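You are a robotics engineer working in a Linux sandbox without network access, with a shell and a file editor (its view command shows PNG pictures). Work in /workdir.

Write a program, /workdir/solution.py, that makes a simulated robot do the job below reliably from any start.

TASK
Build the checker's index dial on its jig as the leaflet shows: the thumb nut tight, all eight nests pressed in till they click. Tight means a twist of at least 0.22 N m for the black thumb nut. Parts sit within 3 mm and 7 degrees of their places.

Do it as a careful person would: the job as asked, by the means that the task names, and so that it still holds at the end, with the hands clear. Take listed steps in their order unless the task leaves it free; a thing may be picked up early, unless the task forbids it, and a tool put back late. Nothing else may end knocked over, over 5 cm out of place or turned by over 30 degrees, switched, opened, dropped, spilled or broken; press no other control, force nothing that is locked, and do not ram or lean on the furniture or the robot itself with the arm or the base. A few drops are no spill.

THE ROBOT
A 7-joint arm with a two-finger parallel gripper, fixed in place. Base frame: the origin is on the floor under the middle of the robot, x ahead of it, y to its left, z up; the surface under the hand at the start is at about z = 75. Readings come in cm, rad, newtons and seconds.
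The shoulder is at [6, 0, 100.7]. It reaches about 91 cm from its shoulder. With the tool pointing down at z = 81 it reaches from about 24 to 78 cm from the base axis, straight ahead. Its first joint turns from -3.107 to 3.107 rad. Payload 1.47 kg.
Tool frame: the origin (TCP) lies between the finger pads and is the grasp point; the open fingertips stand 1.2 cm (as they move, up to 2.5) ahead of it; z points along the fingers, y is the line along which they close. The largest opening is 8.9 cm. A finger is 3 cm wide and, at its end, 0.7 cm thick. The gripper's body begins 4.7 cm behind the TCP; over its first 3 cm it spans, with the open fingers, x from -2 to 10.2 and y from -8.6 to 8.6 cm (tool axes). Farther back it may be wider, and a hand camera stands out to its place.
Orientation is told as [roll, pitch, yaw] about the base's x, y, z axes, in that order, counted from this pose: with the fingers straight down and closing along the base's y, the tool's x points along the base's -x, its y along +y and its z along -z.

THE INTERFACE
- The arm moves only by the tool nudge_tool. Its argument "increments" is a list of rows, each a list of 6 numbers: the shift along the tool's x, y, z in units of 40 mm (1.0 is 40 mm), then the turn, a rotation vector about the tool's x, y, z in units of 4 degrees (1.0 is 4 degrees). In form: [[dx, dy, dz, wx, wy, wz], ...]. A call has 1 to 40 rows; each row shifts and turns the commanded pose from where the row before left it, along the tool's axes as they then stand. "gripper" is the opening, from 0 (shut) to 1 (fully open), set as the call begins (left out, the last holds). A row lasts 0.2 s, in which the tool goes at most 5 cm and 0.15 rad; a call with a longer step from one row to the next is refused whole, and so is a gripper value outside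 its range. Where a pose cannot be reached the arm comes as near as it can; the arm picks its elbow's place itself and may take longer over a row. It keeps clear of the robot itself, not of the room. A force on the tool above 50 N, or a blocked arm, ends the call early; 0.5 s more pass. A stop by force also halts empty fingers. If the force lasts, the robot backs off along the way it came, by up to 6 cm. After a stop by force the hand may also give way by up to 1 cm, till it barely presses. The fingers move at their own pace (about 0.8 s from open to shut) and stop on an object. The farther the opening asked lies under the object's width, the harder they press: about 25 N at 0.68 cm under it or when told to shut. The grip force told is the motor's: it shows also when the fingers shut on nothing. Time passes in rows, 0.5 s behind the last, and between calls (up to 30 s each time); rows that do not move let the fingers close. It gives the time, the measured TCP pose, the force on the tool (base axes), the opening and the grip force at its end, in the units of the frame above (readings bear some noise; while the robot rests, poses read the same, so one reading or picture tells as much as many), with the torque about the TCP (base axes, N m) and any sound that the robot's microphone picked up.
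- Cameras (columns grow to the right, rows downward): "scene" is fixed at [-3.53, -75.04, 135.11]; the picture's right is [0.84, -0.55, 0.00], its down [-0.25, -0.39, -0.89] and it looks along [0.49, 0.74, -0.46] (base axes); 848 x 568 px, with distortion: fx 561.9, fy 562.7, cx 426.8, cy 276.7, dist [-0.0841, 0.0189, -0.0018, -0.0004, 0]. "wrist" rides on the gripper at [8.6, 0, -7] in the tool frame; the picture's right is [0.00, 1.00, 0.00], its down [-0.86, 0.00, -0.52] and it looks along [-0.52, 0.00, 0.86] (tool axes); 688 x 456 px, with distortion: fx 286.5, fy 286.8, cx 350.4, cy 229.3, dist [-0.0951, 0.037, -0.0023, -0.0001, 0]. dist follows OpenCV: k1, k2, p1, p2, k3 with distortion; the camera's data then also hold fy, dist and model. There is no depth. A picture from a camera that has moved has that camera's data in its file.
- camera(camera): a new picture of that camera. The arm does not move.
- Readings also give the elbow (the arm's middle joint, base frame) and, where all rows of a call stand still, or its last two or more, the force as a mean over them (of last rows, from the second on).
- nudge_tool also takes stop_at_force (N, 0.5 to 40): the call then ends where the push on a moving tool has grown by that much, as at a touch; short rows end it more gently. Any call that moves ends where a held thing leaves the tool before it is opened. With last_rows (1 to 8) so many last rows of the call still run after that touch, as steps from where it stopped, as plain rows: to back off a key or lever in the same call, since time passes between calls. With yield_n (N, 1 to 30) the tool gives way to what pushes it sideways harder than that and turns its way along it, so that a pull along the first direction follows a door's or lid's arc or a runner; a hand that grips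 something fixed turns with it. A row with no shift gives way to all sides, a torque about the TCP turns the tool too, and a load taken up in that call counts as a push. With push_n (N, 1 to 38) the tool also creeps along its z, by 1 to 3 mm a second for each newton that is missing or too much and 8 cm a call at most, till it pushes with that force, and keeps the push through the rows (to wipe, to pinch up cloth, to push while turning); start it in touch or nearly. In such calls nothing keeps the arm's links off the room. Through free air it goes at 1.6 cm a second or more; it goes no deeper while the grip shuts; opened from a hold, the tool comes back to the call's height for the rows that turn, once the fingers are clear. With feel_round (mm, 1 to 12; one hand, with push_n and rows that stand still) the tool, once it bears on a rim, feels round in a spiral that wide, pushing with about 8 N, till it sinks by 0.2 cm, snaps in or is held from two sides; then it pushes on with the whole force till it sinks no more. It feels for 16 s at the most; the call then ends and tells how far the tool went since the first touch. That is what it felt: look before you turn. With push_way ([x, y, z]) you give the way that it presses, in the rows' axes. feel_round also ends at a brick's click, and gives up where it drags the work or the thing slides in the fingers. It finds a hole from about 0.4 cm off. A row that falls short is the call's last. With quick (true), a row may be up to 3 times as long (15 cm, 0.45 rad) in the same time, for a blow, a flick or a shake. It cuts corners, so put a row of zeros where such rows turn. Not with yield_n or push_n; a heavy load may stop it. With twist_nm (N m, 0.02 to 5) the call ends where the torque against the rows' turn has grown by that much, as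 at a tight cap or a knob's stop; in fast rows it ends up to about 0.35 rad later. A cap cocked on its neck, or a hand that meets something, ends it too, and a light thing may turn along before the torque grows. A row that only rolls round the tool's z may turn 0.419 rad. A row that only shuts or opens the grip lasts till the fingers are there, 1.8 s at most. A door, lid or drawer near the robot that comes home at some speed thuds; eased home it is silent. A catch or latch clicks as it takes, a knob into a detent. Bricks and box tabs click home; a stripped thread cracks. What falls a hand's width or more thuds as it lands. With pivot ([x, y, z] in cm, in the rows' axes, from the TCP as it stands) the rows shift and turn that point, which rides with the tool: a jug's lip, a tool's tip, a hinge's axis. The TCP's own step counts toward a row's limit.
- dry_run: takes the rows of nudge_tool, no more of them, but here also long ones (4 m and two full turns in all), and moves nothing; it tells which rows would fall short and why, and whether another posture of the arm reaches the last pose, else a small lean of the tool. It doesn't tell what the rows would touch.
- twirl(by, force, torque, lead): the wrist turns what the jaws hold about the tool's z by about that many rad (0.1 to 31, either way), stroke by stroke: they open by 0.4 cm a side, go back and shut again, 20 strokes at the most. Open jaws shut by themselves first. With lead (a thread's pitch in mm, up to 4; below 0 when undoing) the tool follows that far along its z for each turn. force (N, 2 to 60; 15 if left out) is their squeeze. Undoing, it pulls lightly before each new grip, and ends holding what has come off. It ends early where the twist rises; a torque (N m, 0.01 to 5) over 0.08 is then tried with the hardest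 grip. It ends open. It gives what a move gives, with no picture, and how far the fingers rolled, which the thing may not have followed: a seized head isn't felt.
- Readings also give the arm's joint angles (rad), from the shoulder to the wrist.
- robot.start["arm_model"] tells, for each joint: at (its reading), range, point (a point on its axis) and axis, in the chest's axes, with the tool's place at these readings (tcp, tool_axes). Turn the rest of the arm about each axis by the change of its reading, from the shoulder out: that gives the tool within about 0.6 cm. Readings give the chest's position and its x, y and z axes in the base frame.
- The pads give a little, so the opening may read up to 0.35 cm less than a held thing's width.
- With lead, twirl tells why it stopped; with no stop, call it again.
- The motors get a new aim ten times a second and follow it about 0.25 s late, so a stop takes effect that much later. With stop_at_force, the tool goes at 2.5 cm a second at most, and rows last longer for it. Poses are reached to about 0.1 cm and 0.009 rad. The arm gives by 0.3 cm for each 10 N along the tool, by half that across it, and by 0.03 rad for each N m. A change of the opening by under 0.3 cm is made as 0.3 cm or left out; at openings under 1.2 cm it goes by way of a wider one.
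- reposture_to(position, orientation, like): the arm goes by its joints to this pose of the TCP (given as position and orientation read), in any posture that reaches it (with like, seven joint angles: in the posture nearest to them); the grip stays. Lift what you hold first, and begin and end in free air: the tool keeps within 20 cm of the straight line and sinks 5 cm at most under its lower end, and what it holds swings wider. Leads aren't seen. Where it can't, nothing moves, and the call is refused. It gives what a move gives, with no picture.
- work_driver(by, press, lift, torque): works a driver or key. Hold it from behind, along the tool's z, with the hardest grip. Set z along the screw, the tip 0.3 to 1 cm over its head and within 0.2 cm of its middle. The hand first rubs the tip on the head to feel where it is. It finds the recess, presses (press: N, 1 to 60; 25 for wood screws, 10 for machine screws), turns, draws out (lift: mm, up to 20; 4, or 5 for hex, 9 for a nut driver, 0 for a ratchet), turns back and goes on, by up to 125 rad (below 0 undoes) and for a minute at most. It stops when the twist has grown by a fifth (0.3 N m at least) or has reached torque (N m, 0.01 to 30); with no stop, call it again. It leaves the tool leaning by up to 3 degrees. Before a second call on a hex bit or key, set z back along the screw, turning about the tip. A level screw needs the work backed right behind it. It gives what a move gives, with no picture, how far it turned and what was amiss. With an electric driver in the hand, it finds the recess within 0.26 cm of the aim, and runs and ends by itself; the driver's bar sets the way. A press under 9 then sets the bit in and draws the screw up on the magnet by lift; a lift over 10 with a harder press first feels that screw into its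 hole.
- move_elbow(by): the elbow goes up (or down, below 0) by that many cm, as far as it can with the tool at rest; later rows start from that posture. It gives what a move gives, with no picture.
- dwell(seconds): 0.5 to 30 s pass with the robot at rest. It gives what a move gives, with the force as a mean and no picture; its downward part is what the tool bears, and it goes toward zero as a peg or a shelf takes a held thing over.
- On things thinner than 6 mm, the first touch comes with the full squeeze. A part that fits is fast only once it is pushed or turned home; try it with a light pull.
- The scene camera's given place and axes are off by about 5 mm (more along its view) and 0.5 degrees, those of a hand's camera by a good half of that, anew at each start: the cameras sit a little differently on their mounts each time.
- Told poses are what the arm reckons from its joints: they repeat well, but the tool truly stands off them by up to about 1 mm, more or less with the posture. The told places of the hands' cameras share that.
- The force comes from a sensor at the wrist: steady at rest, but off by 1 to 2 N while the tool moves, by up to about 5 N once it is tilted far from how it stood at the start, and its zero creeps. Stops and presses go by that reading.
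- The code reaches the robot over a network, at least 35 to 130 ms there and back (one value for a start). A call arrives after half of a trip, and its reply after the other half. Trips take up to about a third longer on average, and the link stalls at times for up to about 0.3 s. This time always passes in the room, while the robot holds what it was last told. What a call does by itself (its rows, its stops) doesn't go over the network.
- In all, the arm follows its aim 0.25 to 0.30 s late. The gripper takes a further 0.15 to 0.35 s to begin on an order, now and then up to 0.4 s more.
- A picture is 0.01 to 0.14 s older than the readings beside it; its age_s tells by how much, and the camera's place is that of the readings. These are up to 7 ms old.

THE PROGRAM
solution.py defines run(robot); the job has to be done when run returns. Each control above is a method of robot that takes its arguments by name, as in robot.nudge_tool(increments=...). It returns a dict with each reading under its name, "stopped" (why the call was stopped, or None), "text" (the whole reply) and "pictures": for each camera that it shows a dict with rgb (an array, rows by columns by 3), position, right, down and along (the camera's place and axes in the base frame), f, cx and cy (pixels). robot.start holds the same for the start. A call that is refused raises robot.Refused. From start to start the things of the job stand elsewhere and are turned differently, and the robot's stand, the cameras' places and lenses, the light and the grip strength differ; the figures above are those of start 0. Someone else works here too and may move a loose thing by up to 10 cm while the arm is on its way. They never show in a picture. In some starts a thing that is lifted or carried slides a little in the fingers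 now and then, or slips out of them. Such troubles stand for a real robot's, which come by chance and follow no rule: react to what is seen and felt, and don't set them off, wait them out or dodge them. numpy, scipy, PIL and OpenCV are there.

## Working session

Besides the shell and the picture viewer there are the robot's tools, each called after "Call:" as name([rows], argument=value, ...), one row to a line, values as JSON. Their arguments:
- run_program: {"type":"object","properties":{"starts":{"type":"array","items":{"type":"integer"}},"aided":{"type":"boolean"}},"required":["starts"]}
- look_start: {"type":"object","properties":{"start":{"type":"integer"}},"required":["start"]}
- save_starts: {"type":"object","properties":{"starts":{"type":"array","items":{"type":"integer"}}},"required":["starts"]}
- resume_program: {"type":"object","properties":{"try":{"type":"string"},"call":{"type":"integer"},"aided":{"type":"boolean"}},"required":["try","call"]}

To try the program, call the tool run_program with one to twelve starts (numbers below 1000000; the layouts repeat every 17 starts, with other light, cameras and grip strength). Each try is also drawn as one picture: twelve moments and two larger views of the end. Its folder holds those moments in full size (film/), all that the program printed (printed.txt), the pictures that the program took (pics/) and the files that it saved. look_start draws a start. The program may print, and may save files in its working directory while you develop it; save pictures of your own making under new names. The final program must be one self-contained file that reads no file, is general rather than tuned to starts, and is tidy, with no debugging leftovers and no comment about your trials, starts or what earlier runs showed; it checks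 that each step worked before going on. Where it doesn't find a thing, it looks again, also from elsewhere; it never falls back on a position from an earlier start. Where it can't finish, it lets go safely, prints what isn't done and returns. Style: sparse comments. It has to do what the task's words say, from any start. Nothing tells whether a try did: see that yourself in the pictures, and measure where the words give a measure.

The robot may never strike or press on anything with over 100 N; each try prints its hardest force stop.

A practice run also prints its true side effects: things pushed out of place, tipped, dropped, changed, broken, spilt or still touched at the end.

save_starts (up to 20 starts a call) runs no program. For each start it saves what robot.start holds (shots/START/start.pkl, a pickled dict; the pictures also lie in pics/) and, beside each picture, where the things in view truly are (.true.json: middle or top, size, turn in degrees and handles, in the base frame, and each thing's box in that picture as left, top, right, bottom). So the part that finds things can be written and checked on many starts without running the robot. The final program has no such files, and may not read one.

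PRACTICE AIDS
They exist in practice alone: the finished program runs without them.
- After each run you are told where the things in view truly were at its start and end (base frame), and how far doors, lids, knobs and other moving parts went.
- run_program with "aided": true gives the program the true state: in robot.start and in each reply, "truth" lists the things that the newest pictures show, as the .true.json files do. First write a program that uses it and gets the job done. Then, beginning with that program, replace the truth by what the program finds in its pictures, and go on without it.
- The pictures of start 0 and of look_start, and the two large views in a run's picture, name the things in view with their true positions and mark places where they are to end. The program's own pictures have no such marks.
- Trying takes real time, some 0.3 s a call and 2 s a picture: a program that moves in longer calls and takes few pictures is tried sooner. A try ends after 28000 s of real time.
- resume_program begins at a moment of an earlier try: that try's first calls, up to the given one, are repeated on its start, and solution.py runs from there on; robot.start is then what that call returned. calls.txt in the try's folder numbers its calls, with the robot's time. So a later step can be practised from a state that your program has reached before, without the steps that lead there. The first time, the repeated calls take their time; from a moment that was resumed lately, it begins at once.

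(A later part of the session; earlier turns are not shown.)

```bash
cd /workdir && wc -l dev/src/*.py && cat dev/src/a_geometry.py dev/src/b_things.py
```

```text
  163 dev/src/a_geometry.py
  152 dev/src/b_things.py
  289 dev/src/c_vision.py
  129 dev/src/d_arm.py
  188 dev/src/e_planning.py
  216 dev/src/f_station.py
  403 dev/src/g_job.py
 1540 total
"""Builds the index dial on its jig. Lengths are in cm, angles in rad, poses are 4 x 4 in the base frame."""
from collections import deque
from copy import copy
from dataclasses import dataclass, replace
from functools import cached_property, lru_cache
from itertools import product

import cv2
import numpy as np
from scipy.optimize import least_squares
from scipy.sparse.csgraph import dijkstra
from scipy.spatial import KDTree
from scipy.spatial.transform import Rotation

BENCH = 75.0
SHOULDER = np.array([6.0, 0.0, 100.7])
FULL_OPENING = 8.9
UP = np.array([0.0, 0.0, 1.0])
FINGERS_DOWN = np.diag([-1.0, 1.0, -1.0])
rad = np.radians
inv = np.linalg.inv
norm = np.linalg.norm


class Trouble(Exception):
    """A step went wrong in a way that a new attempt may mend."""


class GiveUp(Exception):
    """The job cannot be finished."""


# ---------------------------------------------------------------- geometry

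def wrap(angle, period=2 * np.pi):
    return (angle + period / 2) % period - period / 2


def unit(vectors):
    return vectors / (norm(vectors, axis=-1, keepdims=True) + 1e-12)


def dot(a, b):
    return (a * b).sum(-1, keepdims=True)


def pose(x=0.0, y=0.0, z=0.0, yaw=0.0, pitch=0.0, roll=0.0):
    T = np.eye(4)
    T[:3, :3] = Rotation.from_euler('xyz', [roll, pitch, yaw]).as_matrix()
    T[:3, 3] = x, y, z
    return T


def yaw_of(T):
    return np.arctan2(T[1, 0], T[0, 0])


def tilt_of(T):
    return np.arccos(np.clip(T[2, 2], -1, 1))


def apply(T, points):
    return np.asarray(points, float) @ T[:3, :3].T + T[:3, 3]


def raised(T, height):
    return pose(z=height) @ T


def nudged(T, step, frame):
    """T shifted along the frame's axes and turned about them."""
    change = np.eye(4)
    change[:3, :3], change[:3, 3] = Rotation.from_rotvec(step[3:]).as_matrix(), step[:3]
    return frame @ change @ inv(frame) @ T


def distance(A, B):
    return norm(A[:3, 3] - B[:3, 3])


@dataclass
class Solid:
    """A box whose upright edges may be rounded, down to a cylinder."""
    T: np.ndarray
    half: np.ndarray
    radius: float = 0.0

    def at(self, T):
        return Solid(T @ self.T, self.half, self.radius)

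    def grown(self, margin):
        return Solid(self.T, self.half + margin, self.radius + margin)

    def local(self, points):
        return (points - self.T[:3, 3]) @ self.T[:3, :3]

    def gap(self, points):
        q = np.abs(self.local(points)) - self.half
        side = q[..., :2] + self.radius
        side = norm(np.maximum(side, 0), axis=-1) + np.minimum(side.max(-1), 0) - self.radius
        return np.hypot(np.maximum(side, 0), np.maximum(q[..., 2], 0)) + np.minimum(np.maximum(side, q[..., 2]), 0)

    def hides(self, eye, points):
        start = self.local(eye)
        way = self.local(points) - start + 1e-9
        a, b = (-self.half - start) / way, (self.half - start) / way
        enter, leave = np.minimum(a, b).max(-1), np.maximum(a, b).min(-1)
        enter, leave = np.maximum(enter, 0), np.minimum(leave, 1)
        if self.radius < self.half[:2].max():
            return enter < leave
        nearest = np.clip(-(way[..., :2] @ start[:2]) / (way[..., :2] ** 2).sum(-1), enter, leave)
        return (enter < leave) & (norm(start[:2] + nearest[..., None] * way[..., :2], axis=-1) < self.radius)

    def base(self):
        """The outline of its underside."""
        x, y, z = self.half
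        rows = circle(x, -z, n=int(12 * x) + 12) if self.radius else rectangle(-x, x, -y, y, -z)
        return np.c_[apply(self.T, rows[:, :3]), rows[:, 3:6] @ self.T[:3, :3].T, rows[:, 6]]

    def skin(self, spacing):
        axes = [np.linspace(-h, h, int(np.ceil(2 * h / spacing)) + 1) for h in self.half]
        grid = np.stack(np.meshgrid(*axes), -1).reshape(-1, 3)
        grid = grid[np.isclose(np.abs(grid), self.half).any(1)]
        core = np.clip(grid[:, :2], self.radius - self.half[:2], self.half[:2] - self.radius)
        rim = grid[:, :2] - core
        grid[:, :2] = core + rim * np.minimum(1, self.radius / (norm(rim, axis=1, keepdims=True) + 1e-9))
        return apply(self.T, grid)


def box(x0, x1, y0, y1, z0, z1, radius=0.0):
    low, high = np.array([x0, y0, z0], float), np.array([x1, y1, z1], float)
    return Solid(pose(*(low + high) / 2), np.abs(high - low) / 2, radius)


def cylinder(r, z0, z1, x=0.0, y=0.0):
    return box(x - r, x + r, y - r, y + r, z0, z1, r)


# An outline is an array of rows: a point, the level normal that points out of the part, and
# a flag for edges at the foot of a wall, which show only where the wall faces the camera.

def circle(r, z, x=0.0, y=0.0, n=36, hole=False, foot=False):
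    a = (np.arange(n) + 0.5) * 2 * np.pi / n
    out = np.c_[np.cos(a), np.sin(a), np.zeros(n)]
    return np.c_[out * r + [x, y, z], -out if hole else out, np.full(n, foot)]


def lines(corners, z, spacing=0.35, foot=False):
    """Edges from corner to corner, with the part on their left."""
    rows = []
    for a, b in zip(np.array(corners[:-1], float), np.array(corners[1:], float)):
        length = norm(b - a)
        way = (b - a) / length
        for t in np.linspace(0.15, length - 0.15, max(2, round(length / spacing))):
            rows.append([*(a + t * way), z, way[1], -way[0], 0, foot])
    return np.array(rows)


def rectangle(x0, x1, y0, y1, z, spacing=0.35, hole=False):
    corners = [(x0, y0), (x1, y0), (x1, y1), (x0, y1), (x0, y0)]
    return lines(corners[::-1] if hole else corners, z, spacing)


# ---------------------------------------------------------------- the things of the job

BRIGHT, RED, BLUE, NOT_GREEN = (0.6, 0.2, 0.2), (1.0, 0.0, 0.0), (0.0, -1.0, 1.0), (1.0, -1.0, 0.0)


@dataclass(eq=False)
class Kind:
    name: str
    outline: np.ndarray
    level: float                # height of the face that is searched for
    channel: tuple              # mix of colours in which that face stands out
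    solids: tuple = ()
    period: float = 0.0         # turn after which it looks the same; 0 if round
    colour: str = ''
    width: float = 0.0          # across the grip
    band: tuple = (0.0, 0.0)    # heights between which the fingers may hold it
    offsets: tuple = (0.0,)     # how far off the middle of the pads it may be held
    drop: float = 0.0           # height over its seat at which the hand can go no lower

    @property
    def top(self):
        return self.outline[self.outline[:, 6] == 0]

    @cached_property
    def rims(self):
        return np.vstack([self.top] + [solid.base() for solid in self.solids])

    @property
    def radius(self):
        return norm(self.outline[:, :2], axis=1).max()

    @property
    def middle(self):
        return self.level / 2 * UP

    def edges(self, eye):
        """Points and directions of the clear edges that show from an eye above, all in the thing's own frame."""
        facing = dot(unit(eye - self.outline[:, :3]), self.outline[:, 3:6])[:, 0] > 0.3
        rows = self.outline[facing | (self.outline[:, 6] == 0)]
        return rows[:, :3], np.cross(UP, rows[:, 3:6])

    def all_edges(self, eye):
        """The same for an eye on any side, with the flanks."""
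        flanks = [side * s.radius * unit(np.cross(UP, eye)) + (s.T[2, 3] + z) * UP for s in self.solids if s.radius
                  for side in (-1, 1) for z in np.arange(0.15 - s.half[2], s.half[2] - 0.1, 0.2)]
        points = np.vstack([self.rims[:, :3], *flanks])
        ways = np.vstack([np.cross(UP, self.rims[:, 3:6])] + [UP] * len(flanks))
        rays = points + np.array([0.2, 0.5, 1, 2, 3])[:, None, None] * unit(eye - points)
        shown = np.min([solid.gap(rays) for solid in self.solids], axis=(0, 1)) > -0.03
        return points[shown], ways[shown]


POST, DOWEL_CIRCLE, NEST_CIRCLE = 11.0, 1.9, 6.4
NEST_PLACES = [(NEST_CIRCLE * np.cos(a), NEST_CIRCLE * np.sin(a)) for a in rad(22.5 + 45 * np.arange(8))]
NUT_TORQUE, THREAD_LEAD = 0.3, 1.5     # N m, mm
BLADE = pose(yaw=rad(205))

JIG = Kind('jig', np.vstack([rectangle(-5.93, 13.45, -4.95, 4.95, 1.18, 0.6), circle(2.46, 2.0, n=48),
                             circle(1.16, 7.77, POST, n=24), rectangle(POST - 0.5, POST + 0.5, -0.5, 0.5, 10, 0.25),
                             circle(0.4, 9.5, n=12)]), 1.18, BRIGHT,
           (box(-6, 13.5, -5, 5, 0, 1.2), *[cylinder(0.45, 0, 1.6, x, y) for x in (-4.8, 12.3) for y in (-3.8, 3.8)],
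            cylinder(2.5, 0, 2), box(-0.7, 0.7, -1, 1, 0, 5.2), cylinder(0.6, 0, 9.5),
            cylinder(1.2, 0, 7.8, POST), box(POST - 0.7, POST + 0.7, -0.7, 0.7, 0, 10)), 2 * np.pi)
LEAFLET = Kind('leaflet', lines([(-21, 1.5), (-21, 0), (21, 0), (21, 1.5)], 0.3, 0.5), 0.3, RED,
               (box(-21.5, 21.5, 0, 1, 0, 30).at(pose(roll=rad(-27))), box(-21.5, 21.5, 0.2, 19.5, 0, 1),
                box(-21.5, 21.5, 9, 19.5, 0, 18)), 2 * np.pi)
MAST = Kind('mast', np.vstack([lines([(-8, 5.6), (-8, 0), (-6, 0)], 0.2), lines([(-6, 0), (6, 0)], 0.2),
                               lines([(6, 0), (8, 0), (8, 2)], 0.2)]), 0.2, RED,
            (box(-6, 6, -0.1, 6.1, 0, 16.5), box(-8, 8, 0, 6, 0, 0.7), cylinder(1.4, 0, 90, 0, 3)), 2 * np.pi)
BLOCK = Kind('dowel block', rectangle(-4.22, 4.22, -1.99, 1.99, 1.8), 1.8, RED,
             (box(-4.2, 4.2, -2, 2, 0, 1.8),), np.pi, 'warm')
TRAY = Kind('nest tray', rectangle(-12.3, 12.3, -7.35, 7.35, 1.2, 0.6), 1.2, BLUE,
            (box(-11, 11, -6.1, 6.1, 0, 0.3), *[box(-12.3, 12.3, 6.1 * s, 7.35 * s, 0, 1.4) for s in (-1, 1)],
             *[box(11 * s, 12.3 * s, -7.35, 7.35, 0, 1.4) for s in (-1, 1)]), np.pi, 'blue')

THRUST_RING = Kind('thrust ring', np.vstack([circle(2.69, 1, n=48), circle(1.27, 0.94, n=28, hole=True),
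                                             circle(2.68, 0.1, foot=True)]), 1.0, RED,
                   (cylinder(2.7, 0, 1),), 0, 'warm', 5.4, (0.25, 1.0), drop=0.55)
HUB = Kind('hub', np.vstack([circle(2.8, 2.37, n=48), rectangle(-0.8, 0.8, -1.1, 1.1, 2.4, 0.25, hole=True),
                             *[circle(0.5, 2.4, x, n=12, hole=True) for x in (-DOWEL_CIRCLE, DOWEL_CIRCLE)],
                             circle(2.79, 0.05, foot=True)]), 2.4, BRIGHT,
           (cylinder(2.8, 0, 2.4),), np.pi, 'pale', 5.6, (0.35, 2.4))
DOWEL = Kind('dowel', np.vstack([circle(0.29, 3.79, n=16), circle(0.4, 3.67, n=16, foot=True),
                                 circle(0.4, 0.1, n=40, foot=True)]), 3.8, BRIGHT,
             (cylinder(0.4, 0, 3.8),), 0, 'pale', 0.8, (1.65, 3.8), (0.75, -0.75), drop=1.0)
DIAL = Kind('dial', np.vstack([circle(8.5, 0.78, n=72), *[circle(1.0, 0.78, *p, n=14, hole=True) for p in NEST_PLACES],
                               circle(0.66, 2.16, n=16, hole=True),
                               *[circle(0.46, 2.16, x, n=16, hole=True) for x in (-DOWEL_CIRCLE, DOWEL_CIRCLE)]]),
            0.78, BRIGHT, (cylinder(8.5, 0, 0.8), cylinder(2.7, 0.8, 2.2)), np.pi, 'pale', 5.4, (1.0, 2.2))
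CLAMP_RING = Kind('clamp ring', np.vstack([circle(2.29, 0.97, n=48), circle(0.73, 1, n=24, hole=True),
                                           circle(2.27, 0.03, foot=True)]), 1.0, BRIGHT,
                  (cylinder(2.3, 0, 1),), 0, 'pale', 4.6, (0.2, 1.0), (0.0, -1.0))
NUT = Kind('thumb nut', np.vstack([circle(2.06, 2.2, n=48), circle(0.59, 2.2, n=16, hole=True),
                                   circle(2.08, 0.82, foot=True)]), 2.2, NOT_GREEN,
           (cylinder(2.1, 0.8, 2.2), cylinder(1.15, 0, 0.8)), 0, 'dark', 4.2, (0.5, 2.2))
NEST = Kind('nest', np.vstack([circle(1.3, 2), circle(0.49, 1.96, n=12, hole=True), circle(1.01, 0.28, n=24, foot=True)]),
            2.0, RED, (cylinder(1.3, 0.8, 2), cylinder(0.95, 0, 0.8)), 0, 'red', 2.6, (0.65, 2.0), drop=0.3)
BLADE_CORNERS = apply(BLADE, [(1.7, -0.25, 0), (7.4, -0.25, 0), (7.4, 0.25, 0), (1.7, 0.25, 0)])[:, :2]
GATE = Kind('gate', np.vstack([lines([(-1.3, -1.3), (1.3, -1.3), (1.3, 1.3), (-1.3, 1.3), (-1.3, -0.2)], 2, 0.25),
                               rectangle(-0.85, 0.85, -0.85, 0.85, 2, 0.3, hole=True), lines(BLADE_CORNERS, 2)]),
            2.0, RED, (box(-1.3, 1.3, -1.3, 1.3, 0, 2), box(1, 7.4, -0.25, 0.25, 0, 2).at(BLADE)),
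            2 * np.pi, 'warm', 2.6, (0.4, 2.0), (0.0, 1.45, -1.45))
TWO_FACED = THRUST_RING, HUB, DOWEL, CLAMP_RING

CHECKER = box(-42, 3, 31, 70, 0, 46)
COLUMN = cylinder(7.5, 60, 112, *SHOULDER[:2])


@dataclass(eq=False)
class Thing:
    kind: Kind
    T: np.ndarray
    stray: bool = False         # has fallen and does not stand as it did

    @property
    def middle(self):
        return apply(self.T, self.kind.middle)

    @property
    def lies(self):
        return tilt_of(self.T) > rad(40)

    def solids(self):
        return [solid.at(self.T) for solid in self.kind.solids]


def flipped(kind, T):
    return T @ pose(z=kind.level, roll=np.pi)


def fingertip(opening):
    """How far the fingertips stand ahead of the TCP."""
    return np.sqrt(5.5 ** 2 - (opening / 2 - 0.9) ** 2) - 2.96


@lru_cache(maxsize=None)
def hand_solids(opening):
    y, tip = opening / 2, fingertip(opening)
    solids = [box(-2.3, 2.3, -5, 5, -8, -4.7, 1.5), box(-3.4, 3.4, -5.5, 5.5, -13, -8, 2.5)]
    for side in (-1, 1):
        for half, thick, far, near in ((1.5, 0.8, 0, 2), (1.5, 1.3, 2, 4), (1.4, 3.2, 4, 6), (1.2, 4.2, 6, 9)):
            solids.append(box(-half, half, side * y, side * (y + thick), tip - near, tip - far))
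    return solids


@lru_cache(maxsize=None)
def hand_points(opening, spacing):
    others = [box(-5.6, -2.5, -1.6, 1.6, -12.8, -8.3), box(7.2, 11, -1.8, 1.8, -9.3, -5.3), box(3, 7.2, -1, 1, -13, -9),
              cylinder(4.0, -20, -13), box(-1.3, 1.3, -5.8, 5.8, -18, -15.3), cylinder(4.6, -30, -20)]
    return np.vstack([s.skin(spacing if min(s.half) < 0.7 else 2 * spacing) for s in hand_solids(opening) + others])
```

```bash
cd /workdir && cat dev/src/c_vision.py
```

```text
# ---------------------------------------------------------------- vision

class View:
    """A picture of the wrist camera, with the hand's pose when it was taken."""

    def __init__(self, picture, tool, opening):
        self.rgb = cv2.GaussianBlur(picture['rgb'].astype(np.float32), (0, 0), 0.7)
        self.focal = np.array([picture['f'], picture['fy']])
        self.centre = np.array([picture['cx'], picture['cy']])
        self.dist = picture['dist']
        self.told = pose(*picture['position'])
        axes = np.array([picture['right'], picture['down'], picture['along']], float).T
        self.told[:3, :3] = Rotation.from_matrix(axes).as_matrix()
        self.T = self.told
        self.tool = tool
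        self.screens = [s.grown(0.06).at(tool) for s in hand_solids(round(opening, 1))]

    @cached_property
    def grain(self):
        """How clear an edge runs through each pixel, and its direction as a doubled angle."""
        dx, dy = (cv2.Sobel(self.rgb, -1, *order) / 8 for order in ((1, 0), (0, 1)))
        xx, yy, xy = (cv2.GaussianBlur(square.sum(2), (0, 0), 0.8) for square in (dx * dx, dy * dy, dx * dy))
        return np.dstack([xx - yy, 2 * xy]) / (xx + yy + 1e-3)[..., None] * (1 - 6 / (np.sqrt(xx + yy) + 6))[..., None]

    def mount(self, error, offset=(0, 0, 0)):
        self.T = pose(*offset) @ nudged(self.told, error, self.told)

    def moved(self, tool):
        """The view that the camera would have from another pose of the hand."""
        other, change = copy(self), tool @ inv(self.tool)
        other.tool, other.T, other.screens = tool, change @ self.T, [s.at(change) for s in self.screens]
        return other

    def project(self, points):
        q = (points - self.T[:3, 3]) @ self.T[:3, :3]
        x, y = np.moveaxis(q[..., :2] / np.maximum(q[..., 2:], 0.5), -1, 0)
        k1, k2, p1, p2, k3 = self.dist
        r2 = x * x + y * y
        gain = 1 + r2 * (k1 + r2 * (k2 + r2 * k3))
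        bent = [x * gain + 2 * p1 * x * y + p2 * (r2 + 2 * x * x), y * gain + p1 * (r2 + 2 * y * y) + 2 * p2 * x * y]
        return np.stack(bent, -1) * self.focal + self.centre

    def sees(self, points, screens=()):
        eye, pixels = self.T[:3, 3], self.project(points)
        shown = ((pixels > 5) & (pixels < np.array(self.rgb.shape[1::-1]) - 6)).all(-1)
        shown &= (points - eye) @ self.T[:3, 2] > 0.5 * norm(points - eye, axis=-1)
        for solid in [*self.screens, *screens]:
            shown[shown] = ~solid.hides(eye, points[shown])
        return shown

    def sample(self, pixels):
        return cv2.remap(self.rgb, pixels.astype(np.float32), None, cv2.INTER_CUBIC)

    def match(self, kind, T, shifts, screens=()):
        """How much of the thing's outline runs along edges at each shift of its pose, and how long that outline is."""
        points, ways = kind.all_edges(apply(inv(T), self.T[:3, 3]))
        points, ahead = apply(T, points), apply(T, points + 0.01 * ways)
        along = (self.project(ahead) - self.project(points)) @ [1, 1j]
        weights = abs(along) / abs(along).max() * self.sees(points, screens)
        grain = cv2.remap(self.grain, self.project(points + shifts).astype(np.float32), None, cv2.INTER_LINEAR)
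        return -(grain @ [1, -1j] * (along / abs(along)) ** 2).real @ weights, weights.sum()

    def trace(self, edges, T, reach, screens=()):
        """Looks across each visible point of the thing's outline for the strongest edge within reach pixels."""
        points, ways = edges(apply(inv(T), self.T[:3, 3]))
        shown = self.sees(apply(T, points), screens)
        points, ways = points[shown], ways[shown]
        if not shown.any():
            return points, np.zeros((0, 2)), np.zeros((0, 2)), np.zeros(0, bool)
        pixels = self.project(apply(T, points))
        across = unit(self.project(apply(T, points + 0.01 * ways)) - pixels)[:, ::-1] * [1, -1]
        steps = np.arange(-reach - 1, reach + 1.01, 0.25)
        profile = self.sample(pixels[:, None] + across[:, None] * steps[:, None])
        slope, steps = norm(profile[:, 4:] - profile[:, :-4], axis=2), steps[3:-3]
        before, here, after = slope[:, :-2], slope[:, 1:-1], slope[:, 2:]
        peaks = np.where((here >= before) & (here > after), here, 0)
        best = np.arange(len(points)), np.argmax(np.sqrt(peaks) * np.exp(-0.5 * (steps / reach) ** 2), axis=1)
        bend = np.minimum(before[best] - 2 * here[best] + after[best], -1e-6)
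        shift = steps[best[1]] + 0.25 * np.clip(0.5 * (before[best] - after[best]) / bend, -1, 1)
        floor = np.maximum(4.0, 0.04 * profile.mean((1, 2)))
        return points, pixels + across * shift[:, None], across, peaks[best] > floor


def misfit(views, found, T):
    return [((v.project(apply(T, points)) - at) * across).sum(1)[good]
            for v, (points, at, across, good) in zip(views, found)]


def fit(views, kind, guess, spread, reaches=(5, 3, 2), screens=(), frame=None, start=np.zeros(6), edges=None):
    """Fits the outline to the edges. Gives the pose and the share of its visible points that lie on an edge.

    spread tells how far the pose may be expected to stray from the guess, along and about the frame's axes."""
    frame = pose(*guess[:3, 3]) if frame is None else frame
    spread = np.array(spread, float)
    free = np.eye(6)[:, spread > 0] * spread[spread > 0]
    x = start[spread > 0] / spread[spread > 0]
    for reach in reaches:
        found = [v.trace(edges or kind.edges, nudged(guess, free @ x, frame), reach, screens) for v in views]

        def residuals(x):
            return np.concatenate(misfit(views, found, nudged(guess, free @ x, frame)) + [0.5 * x])
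        x = least_squares(residuals, x, loss='cauchy', f_scale=max(0.5, reach / 4), max_nfev=12).x
    T = nudged(guess, free @ x, frame)
    visible = sum(len(f[0]) for f in found)
    close = sum((np.abs(r) < 1).sum() for r in misfit(views, found, T))
    return T, close / max(visible, 0.3 * len(kind.outline))


def calibrate(views, jig):
    """Finds the camera's mounting error together with the jig's pose, from views of it from several sides."""
    views = [v for v in views if v.sees(apply(jig, JIG.outline[:, :3])).mean() > 0.5]
    spread = np.array([0.5, 0.5, 0.8, 0.008, 0.008, 0.008, 1, 1, 0.1])
    # The told camera places are tied to the told TCP by a lever and a small constant offset.
    lever = np.vstack([np.c_[v.told[:3, :3], np.eye(3)[:, :2]] for v in views])
    apart = np.concatenate([v.tool[:3, 3] - v.told[:3, 3] for v in views])
    offset = np.r_[np.linalg.lstsq(lever, apart, rcond=None)[0][3:], 0]

    def settle(x):
        for v in views:
            v.mount(x[:6] * spread[:6], offset)
        return pose(*x[6:8], 0) @ jig @ pose(yaw=x[8] * spread[8])
    x = np.zeros(9)
    for reach in (14, 10, 7, 4, 3, 2, 2):
        T = settle(x)
        found = [v.trace(JIG.edges, T, reach) for v in views]
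        x = least_squares(lambda x: np.concatenate(misfit(views, found, settle(x)) + [0.5 * x]),
                          x, loss='cauchy', f_scale=max(0.4, reach / 4), max_nfev=15).x
    T = settle(x)
    shares = [(np.abs(r) < 1).sum() / max(len(f[0]), 1) for r, f in zip(misfit(views, found, T), found)]
    return (x[:6] * spread[:6], offset), T, np.median(shares)


def plane_grid(frame, area, z, cell):
    x, y = np.meshgrid(np.arange(area[0], area[1], cell), np.arange(area[2], area[3], cell))
    return apply(frame, np.stack([x, y, np.full_like(x, z)], -1))


def grounded(points, solids):
    """The points moved up or down to the top of whatever is there."""
    flat, height = points * [1, 1, 0], np.full(points.shape[:-1], BENCH)
    for solid in solids:
        over = solid.gap(flat + solid.T[2, 3] * UP) < 0
        height = np.maximum(height, over * (solid.T[2, 3] + solid.half[2]))
    return flat + height[..., None] * UP


def search(views, kind, frame, area, screens=(), yaws=None, count=4, cell=0.2):
    """Matches the kind's outline all over an area of the frame's plane. Gives the best (score, pose) pairs."""
    grid = plane_grid(frame, area, kind.level, cell)
    slopes, weights = np.zeros(grid.shape[:2] + (2,), np.float32), np.full(grid.shape[:2], 1e-9, np.float32)
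    for v in views:
        flat = cv2.GaussianBlur(v.sample(v.project(grid)) @ np.float32(kind.channel), (0, 0), 0.8)
        slope = np.dstack([cv2.Sobel(flat, -1, 1, 0), cv2.Sobel(flat, -1, 0, 1)]) / 8
        weight = v.sees(grid, screens) * (30 / norm(grid - v.T[:3, 3], axis=-1)) ** 4
        slopes += slope / (norm(slope, axis=2, keepdims=True) + 3) * weight[..., None]
        weights += weight
    slopes /= weights[..., None]
    outline = kind.top[np.abs(kind.top[:, 2] - kind.level) < 1]
    half = int(norm(outline[:, :2], axis=1).max() / cell) + 1
    if yaws is None:
        yaws = np.arange(0, max(kind.period, 1e-3), min(rad(10), 2.5 / half))
    best, best_yaw = np.zeros_like(weights), np.zeros_like(weights)
    for yaw in yaws:
        turn = pose(yaw=yaw)[:2, :2]
        column, row = (np.round(outline[:, :2] @ turn.T / cell).astype(int) + half).T
        kernel = np.zeros((2 * half + 1, 2 * half + 1, 2), np.float32)
        np.add.at(kernel, (row, column), -outline[:, 3:5] @ turn.T / len(outline))
        score = sum(cv2.filter2D(slopes[..., k], -1, kernel[..., k], borderType=cv2.BORDER_CONSTANT) for k in (0, 1))
        best_yaw[score > best] = yaw
        best = np.maximum(best, score)
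    hits = []
    for _ in range(count):
        _, score, _, (column, row) = cv2.minMaxLoc(best)
        hits.append((score, pose(*grid[row, column, :2], frame[2, 3], yaw_of(frame) + best_yaw[row, column])))
        cv2.circle(best, (column, row), int(1.8 / cell), 0, -1)
    return hits


def face_colour(views, kind, T, screens=()):
    rim = kind.top[np.abs(kind.top[:, 2] - kind.level) < 0.1]
    points = apply(T, rim[:, :3] - 0.25 * rim[:, 3:6])
    samples = [v.sample(v.project(points)[None])[0][v.sees(points, screens)] for v in views]
    return np.median(np.vstack(samples + [np.zeros((1, 3))]), axis=0)


def dial_by_its_dowel_holes(views, T):
    """The nest holes repeat every 45 degrees; the dark dowel holes tell those turns apart."""
    turns = [T @ pose(yaw=yaw) for yaw in rad([0, 45, 90, 135])]
    holes = np.array([apply(turn, [(-DOWEL_CIRCLE, 0, 2.1), (DOWEL_CIRCLE, 0, 2.1)]) for turn in turns])
    light = sum(v.sample(v.project(holes)).sum((1, 2)) for v in views if v.sees(holes).all())
    return turns[np.argmin(light)]


def pose_in_hand(view, kind, believed):
    """The held part's pose and the fit's share. It may have slid down or turned between the fingers."""
    pads = tool_pose([*apply(believed, np.mean(kind.band) * UP), state_of(view.tool)[3], 0, 0])
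    yaw = 0.01 * bool(kind.period)
    best = fit([view], kind, believed, (0.04, 0.06, 0.005, 0, 0.003, yaw), (6, 4, 3, 2), frame=pads)
    if best[1] > 0.7 and distance(best[0], believed) < 0.2:
        return best
    merit = best[1] - 0.5 * distance(best[0], believed)
    for z, pitch in product((0, -0.4, 0.4, 0.8, 1.2), (0, -0.2, 0.2)):
        T, share = fit([view], kind, believed, (0.02, 0.05, 0.5, 0.005, 0.05, yaw), (7, 4, 3, 2), frame=pads,
                       start=np.array([0, 0, z, 0, pitch, 0]))
        change = inv(pads) @ T @ inv(believed) @ pads
        doubt = 0.5 * abs(change[0, 3]) + 0.05 * abs(change[2, 3]) + 0.3 * tilt_of(change)
        if share - doubt > merit:
            best, merit = (T, share), share - doubt
    return best


def has_colour(rgb, colour):
    red, green, blue = np.moveaxis(rgb, -1, 0)
    grey = (red < 1.4 * blue) & (red > 0.72 * green)
    return {'red': red > 1.5 * green, 'warm': (red > 1.25 * blue) & (red > 0.9 * green), 'blue': blue > 1.15 * green,
            'pale': grey & (green > 70), 'dark': grey & (green < 125)}[colour]


def coloured(views, kind, points, solids):
    """Which points of a grid have the kind's colour in the pictures that show them, two at least."""
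    matches = np.array([has_colour(v.sample(v.project(points)), kind.colour) for v in views])
    likely = matches.sum(0) > 1
    shown = np.array([v.sees(points[likely], solids) for v in views])
    likely[likely] = (matches[:, likely] & shown).sum(0) > np.maximum(0.7 * shown.sum(0), 1)
    return likely


def patches(points, reach):
    """The middles of the clusters among the points."""
    middles = []
    while len(points):
        counts = KDTree(points).query_ball_point(points, reach, return_length=True)
        if counts.max() < 4:
            break
        middles.append(points[norm(points - points[np.argmax(counts)], axis=1) < reach].mean(0))
        points = points[norm(points - middles[-1], axis=1) > reach + 0.7]
    return middles


def attitudes(kind):
    """Turns about the part's middle that point its axis every way."""
    return [pose(yaw=heading, pitch=tilt) @ pose(*-kind.middle, yaw=spin)
            for tilt in rad(np.arange(0, 91 if kind in TWO_FACED else 181, 15))
            for heading in np.linspace(0, 2 * np.pi, round(24 * np.sin(tilt)) or 1, endpoint=False)
            for spin in rad(np.arange(0, 360 if kind is GATE else 1, 15))]


def nearest_views(views, target, solids):
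    return sorted((v for v in views if v.sees(target[None], solids)[0]), key=lambda v: norm(v.T[:3, 3] - target))[:4]


def search_tumbled(views, kind, centre, solids):
    """Matches the part in every attitude, resting on the solids all round the centre. Gives the best poses."""
    views, span = nearest_views(views, centre, solids), kind.radius + 5.5
    ground = grounded(plane_grid(pose(*centre[:2]), (-span, span, -span, span), 0, 0.1), solids)
    spots = plane_grid(pose(*centre[:2]), (-3, 3, -3, 3), 0, 0.2).reshape(-1, 1, 3)
    hits = []
    for turn in attitudes(kind) if views else ():
        rims = apply(turn, kind.rims[:, :3])
        column, row, _ = np.moveaxis(np.rint((spots + rims - ground[0, 0]) / 0.1).astype(int), -1, 0)
        spots[:, 0, 2] = (ground[row, column, 2] - rims[:, 2]).max(1)
        matches = [v.match(kind, pose(*centre) @ turn, spots - centre) for v in views]
        scores = sum(found - 0.2 * length for found, length in matches)
        hits.append((scores.max(), pose(*spots[np.argmax(scores), 0]) @ turn))
    return [T for _, T in sorted(hits, key=lambda hit: -hit[0])[:6]]


def fit_tumbled(views, kind, guesses, solids):
    """Fits a part that may lie in any way. Gives how well the pictures bear out the best pose, and that pose."""
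    def refine(T):
        middle = apply(T, kind.middle)
        T, _ = fit(views, kind, T, (0.3, 0.3, 0.15, 0.15, 0.15, 0.15), (4, 3, 2), solids, pose(*middle),
                   edges=kind.all_edges)
        rims = apply(T, kind.rims[:, :3])
        sunk = (grounded(rims, solids) - rims)[:, 2].max()
        if kind is DOWEL and abs(sunk) < 0.45:
            T = raised(T, sunk)
        found, length = np.sum([np.hstack(v.match(kind, T, np.zeros((1, 1, 3)), solids)) for v in views], axis=0)
        return found / (length + 30), T
    views = nearest_views(views, apply(guesses[0], kind.middle + UP), solids) if guesses else []
    if len(views) < 2:
        return 0.0, None
    _, T = max(map(refine, guesses), key=lambda hit: hit[0])
    spins = rad(np.arange(0, 180, 15) if kind in (HUB, DIAL) else [0])
    merit, T = max((refine(T @ pose(yaw=spin)) for spin in spins), key=lambda hit: hit[0])
    body = np.vstack([solid.grown(-0.2).skin(0.4) for solid in Thing(kind, T).solids()])
    return merit * (coloured(views, kind, body[None], []).mean() > 0.4), T
```

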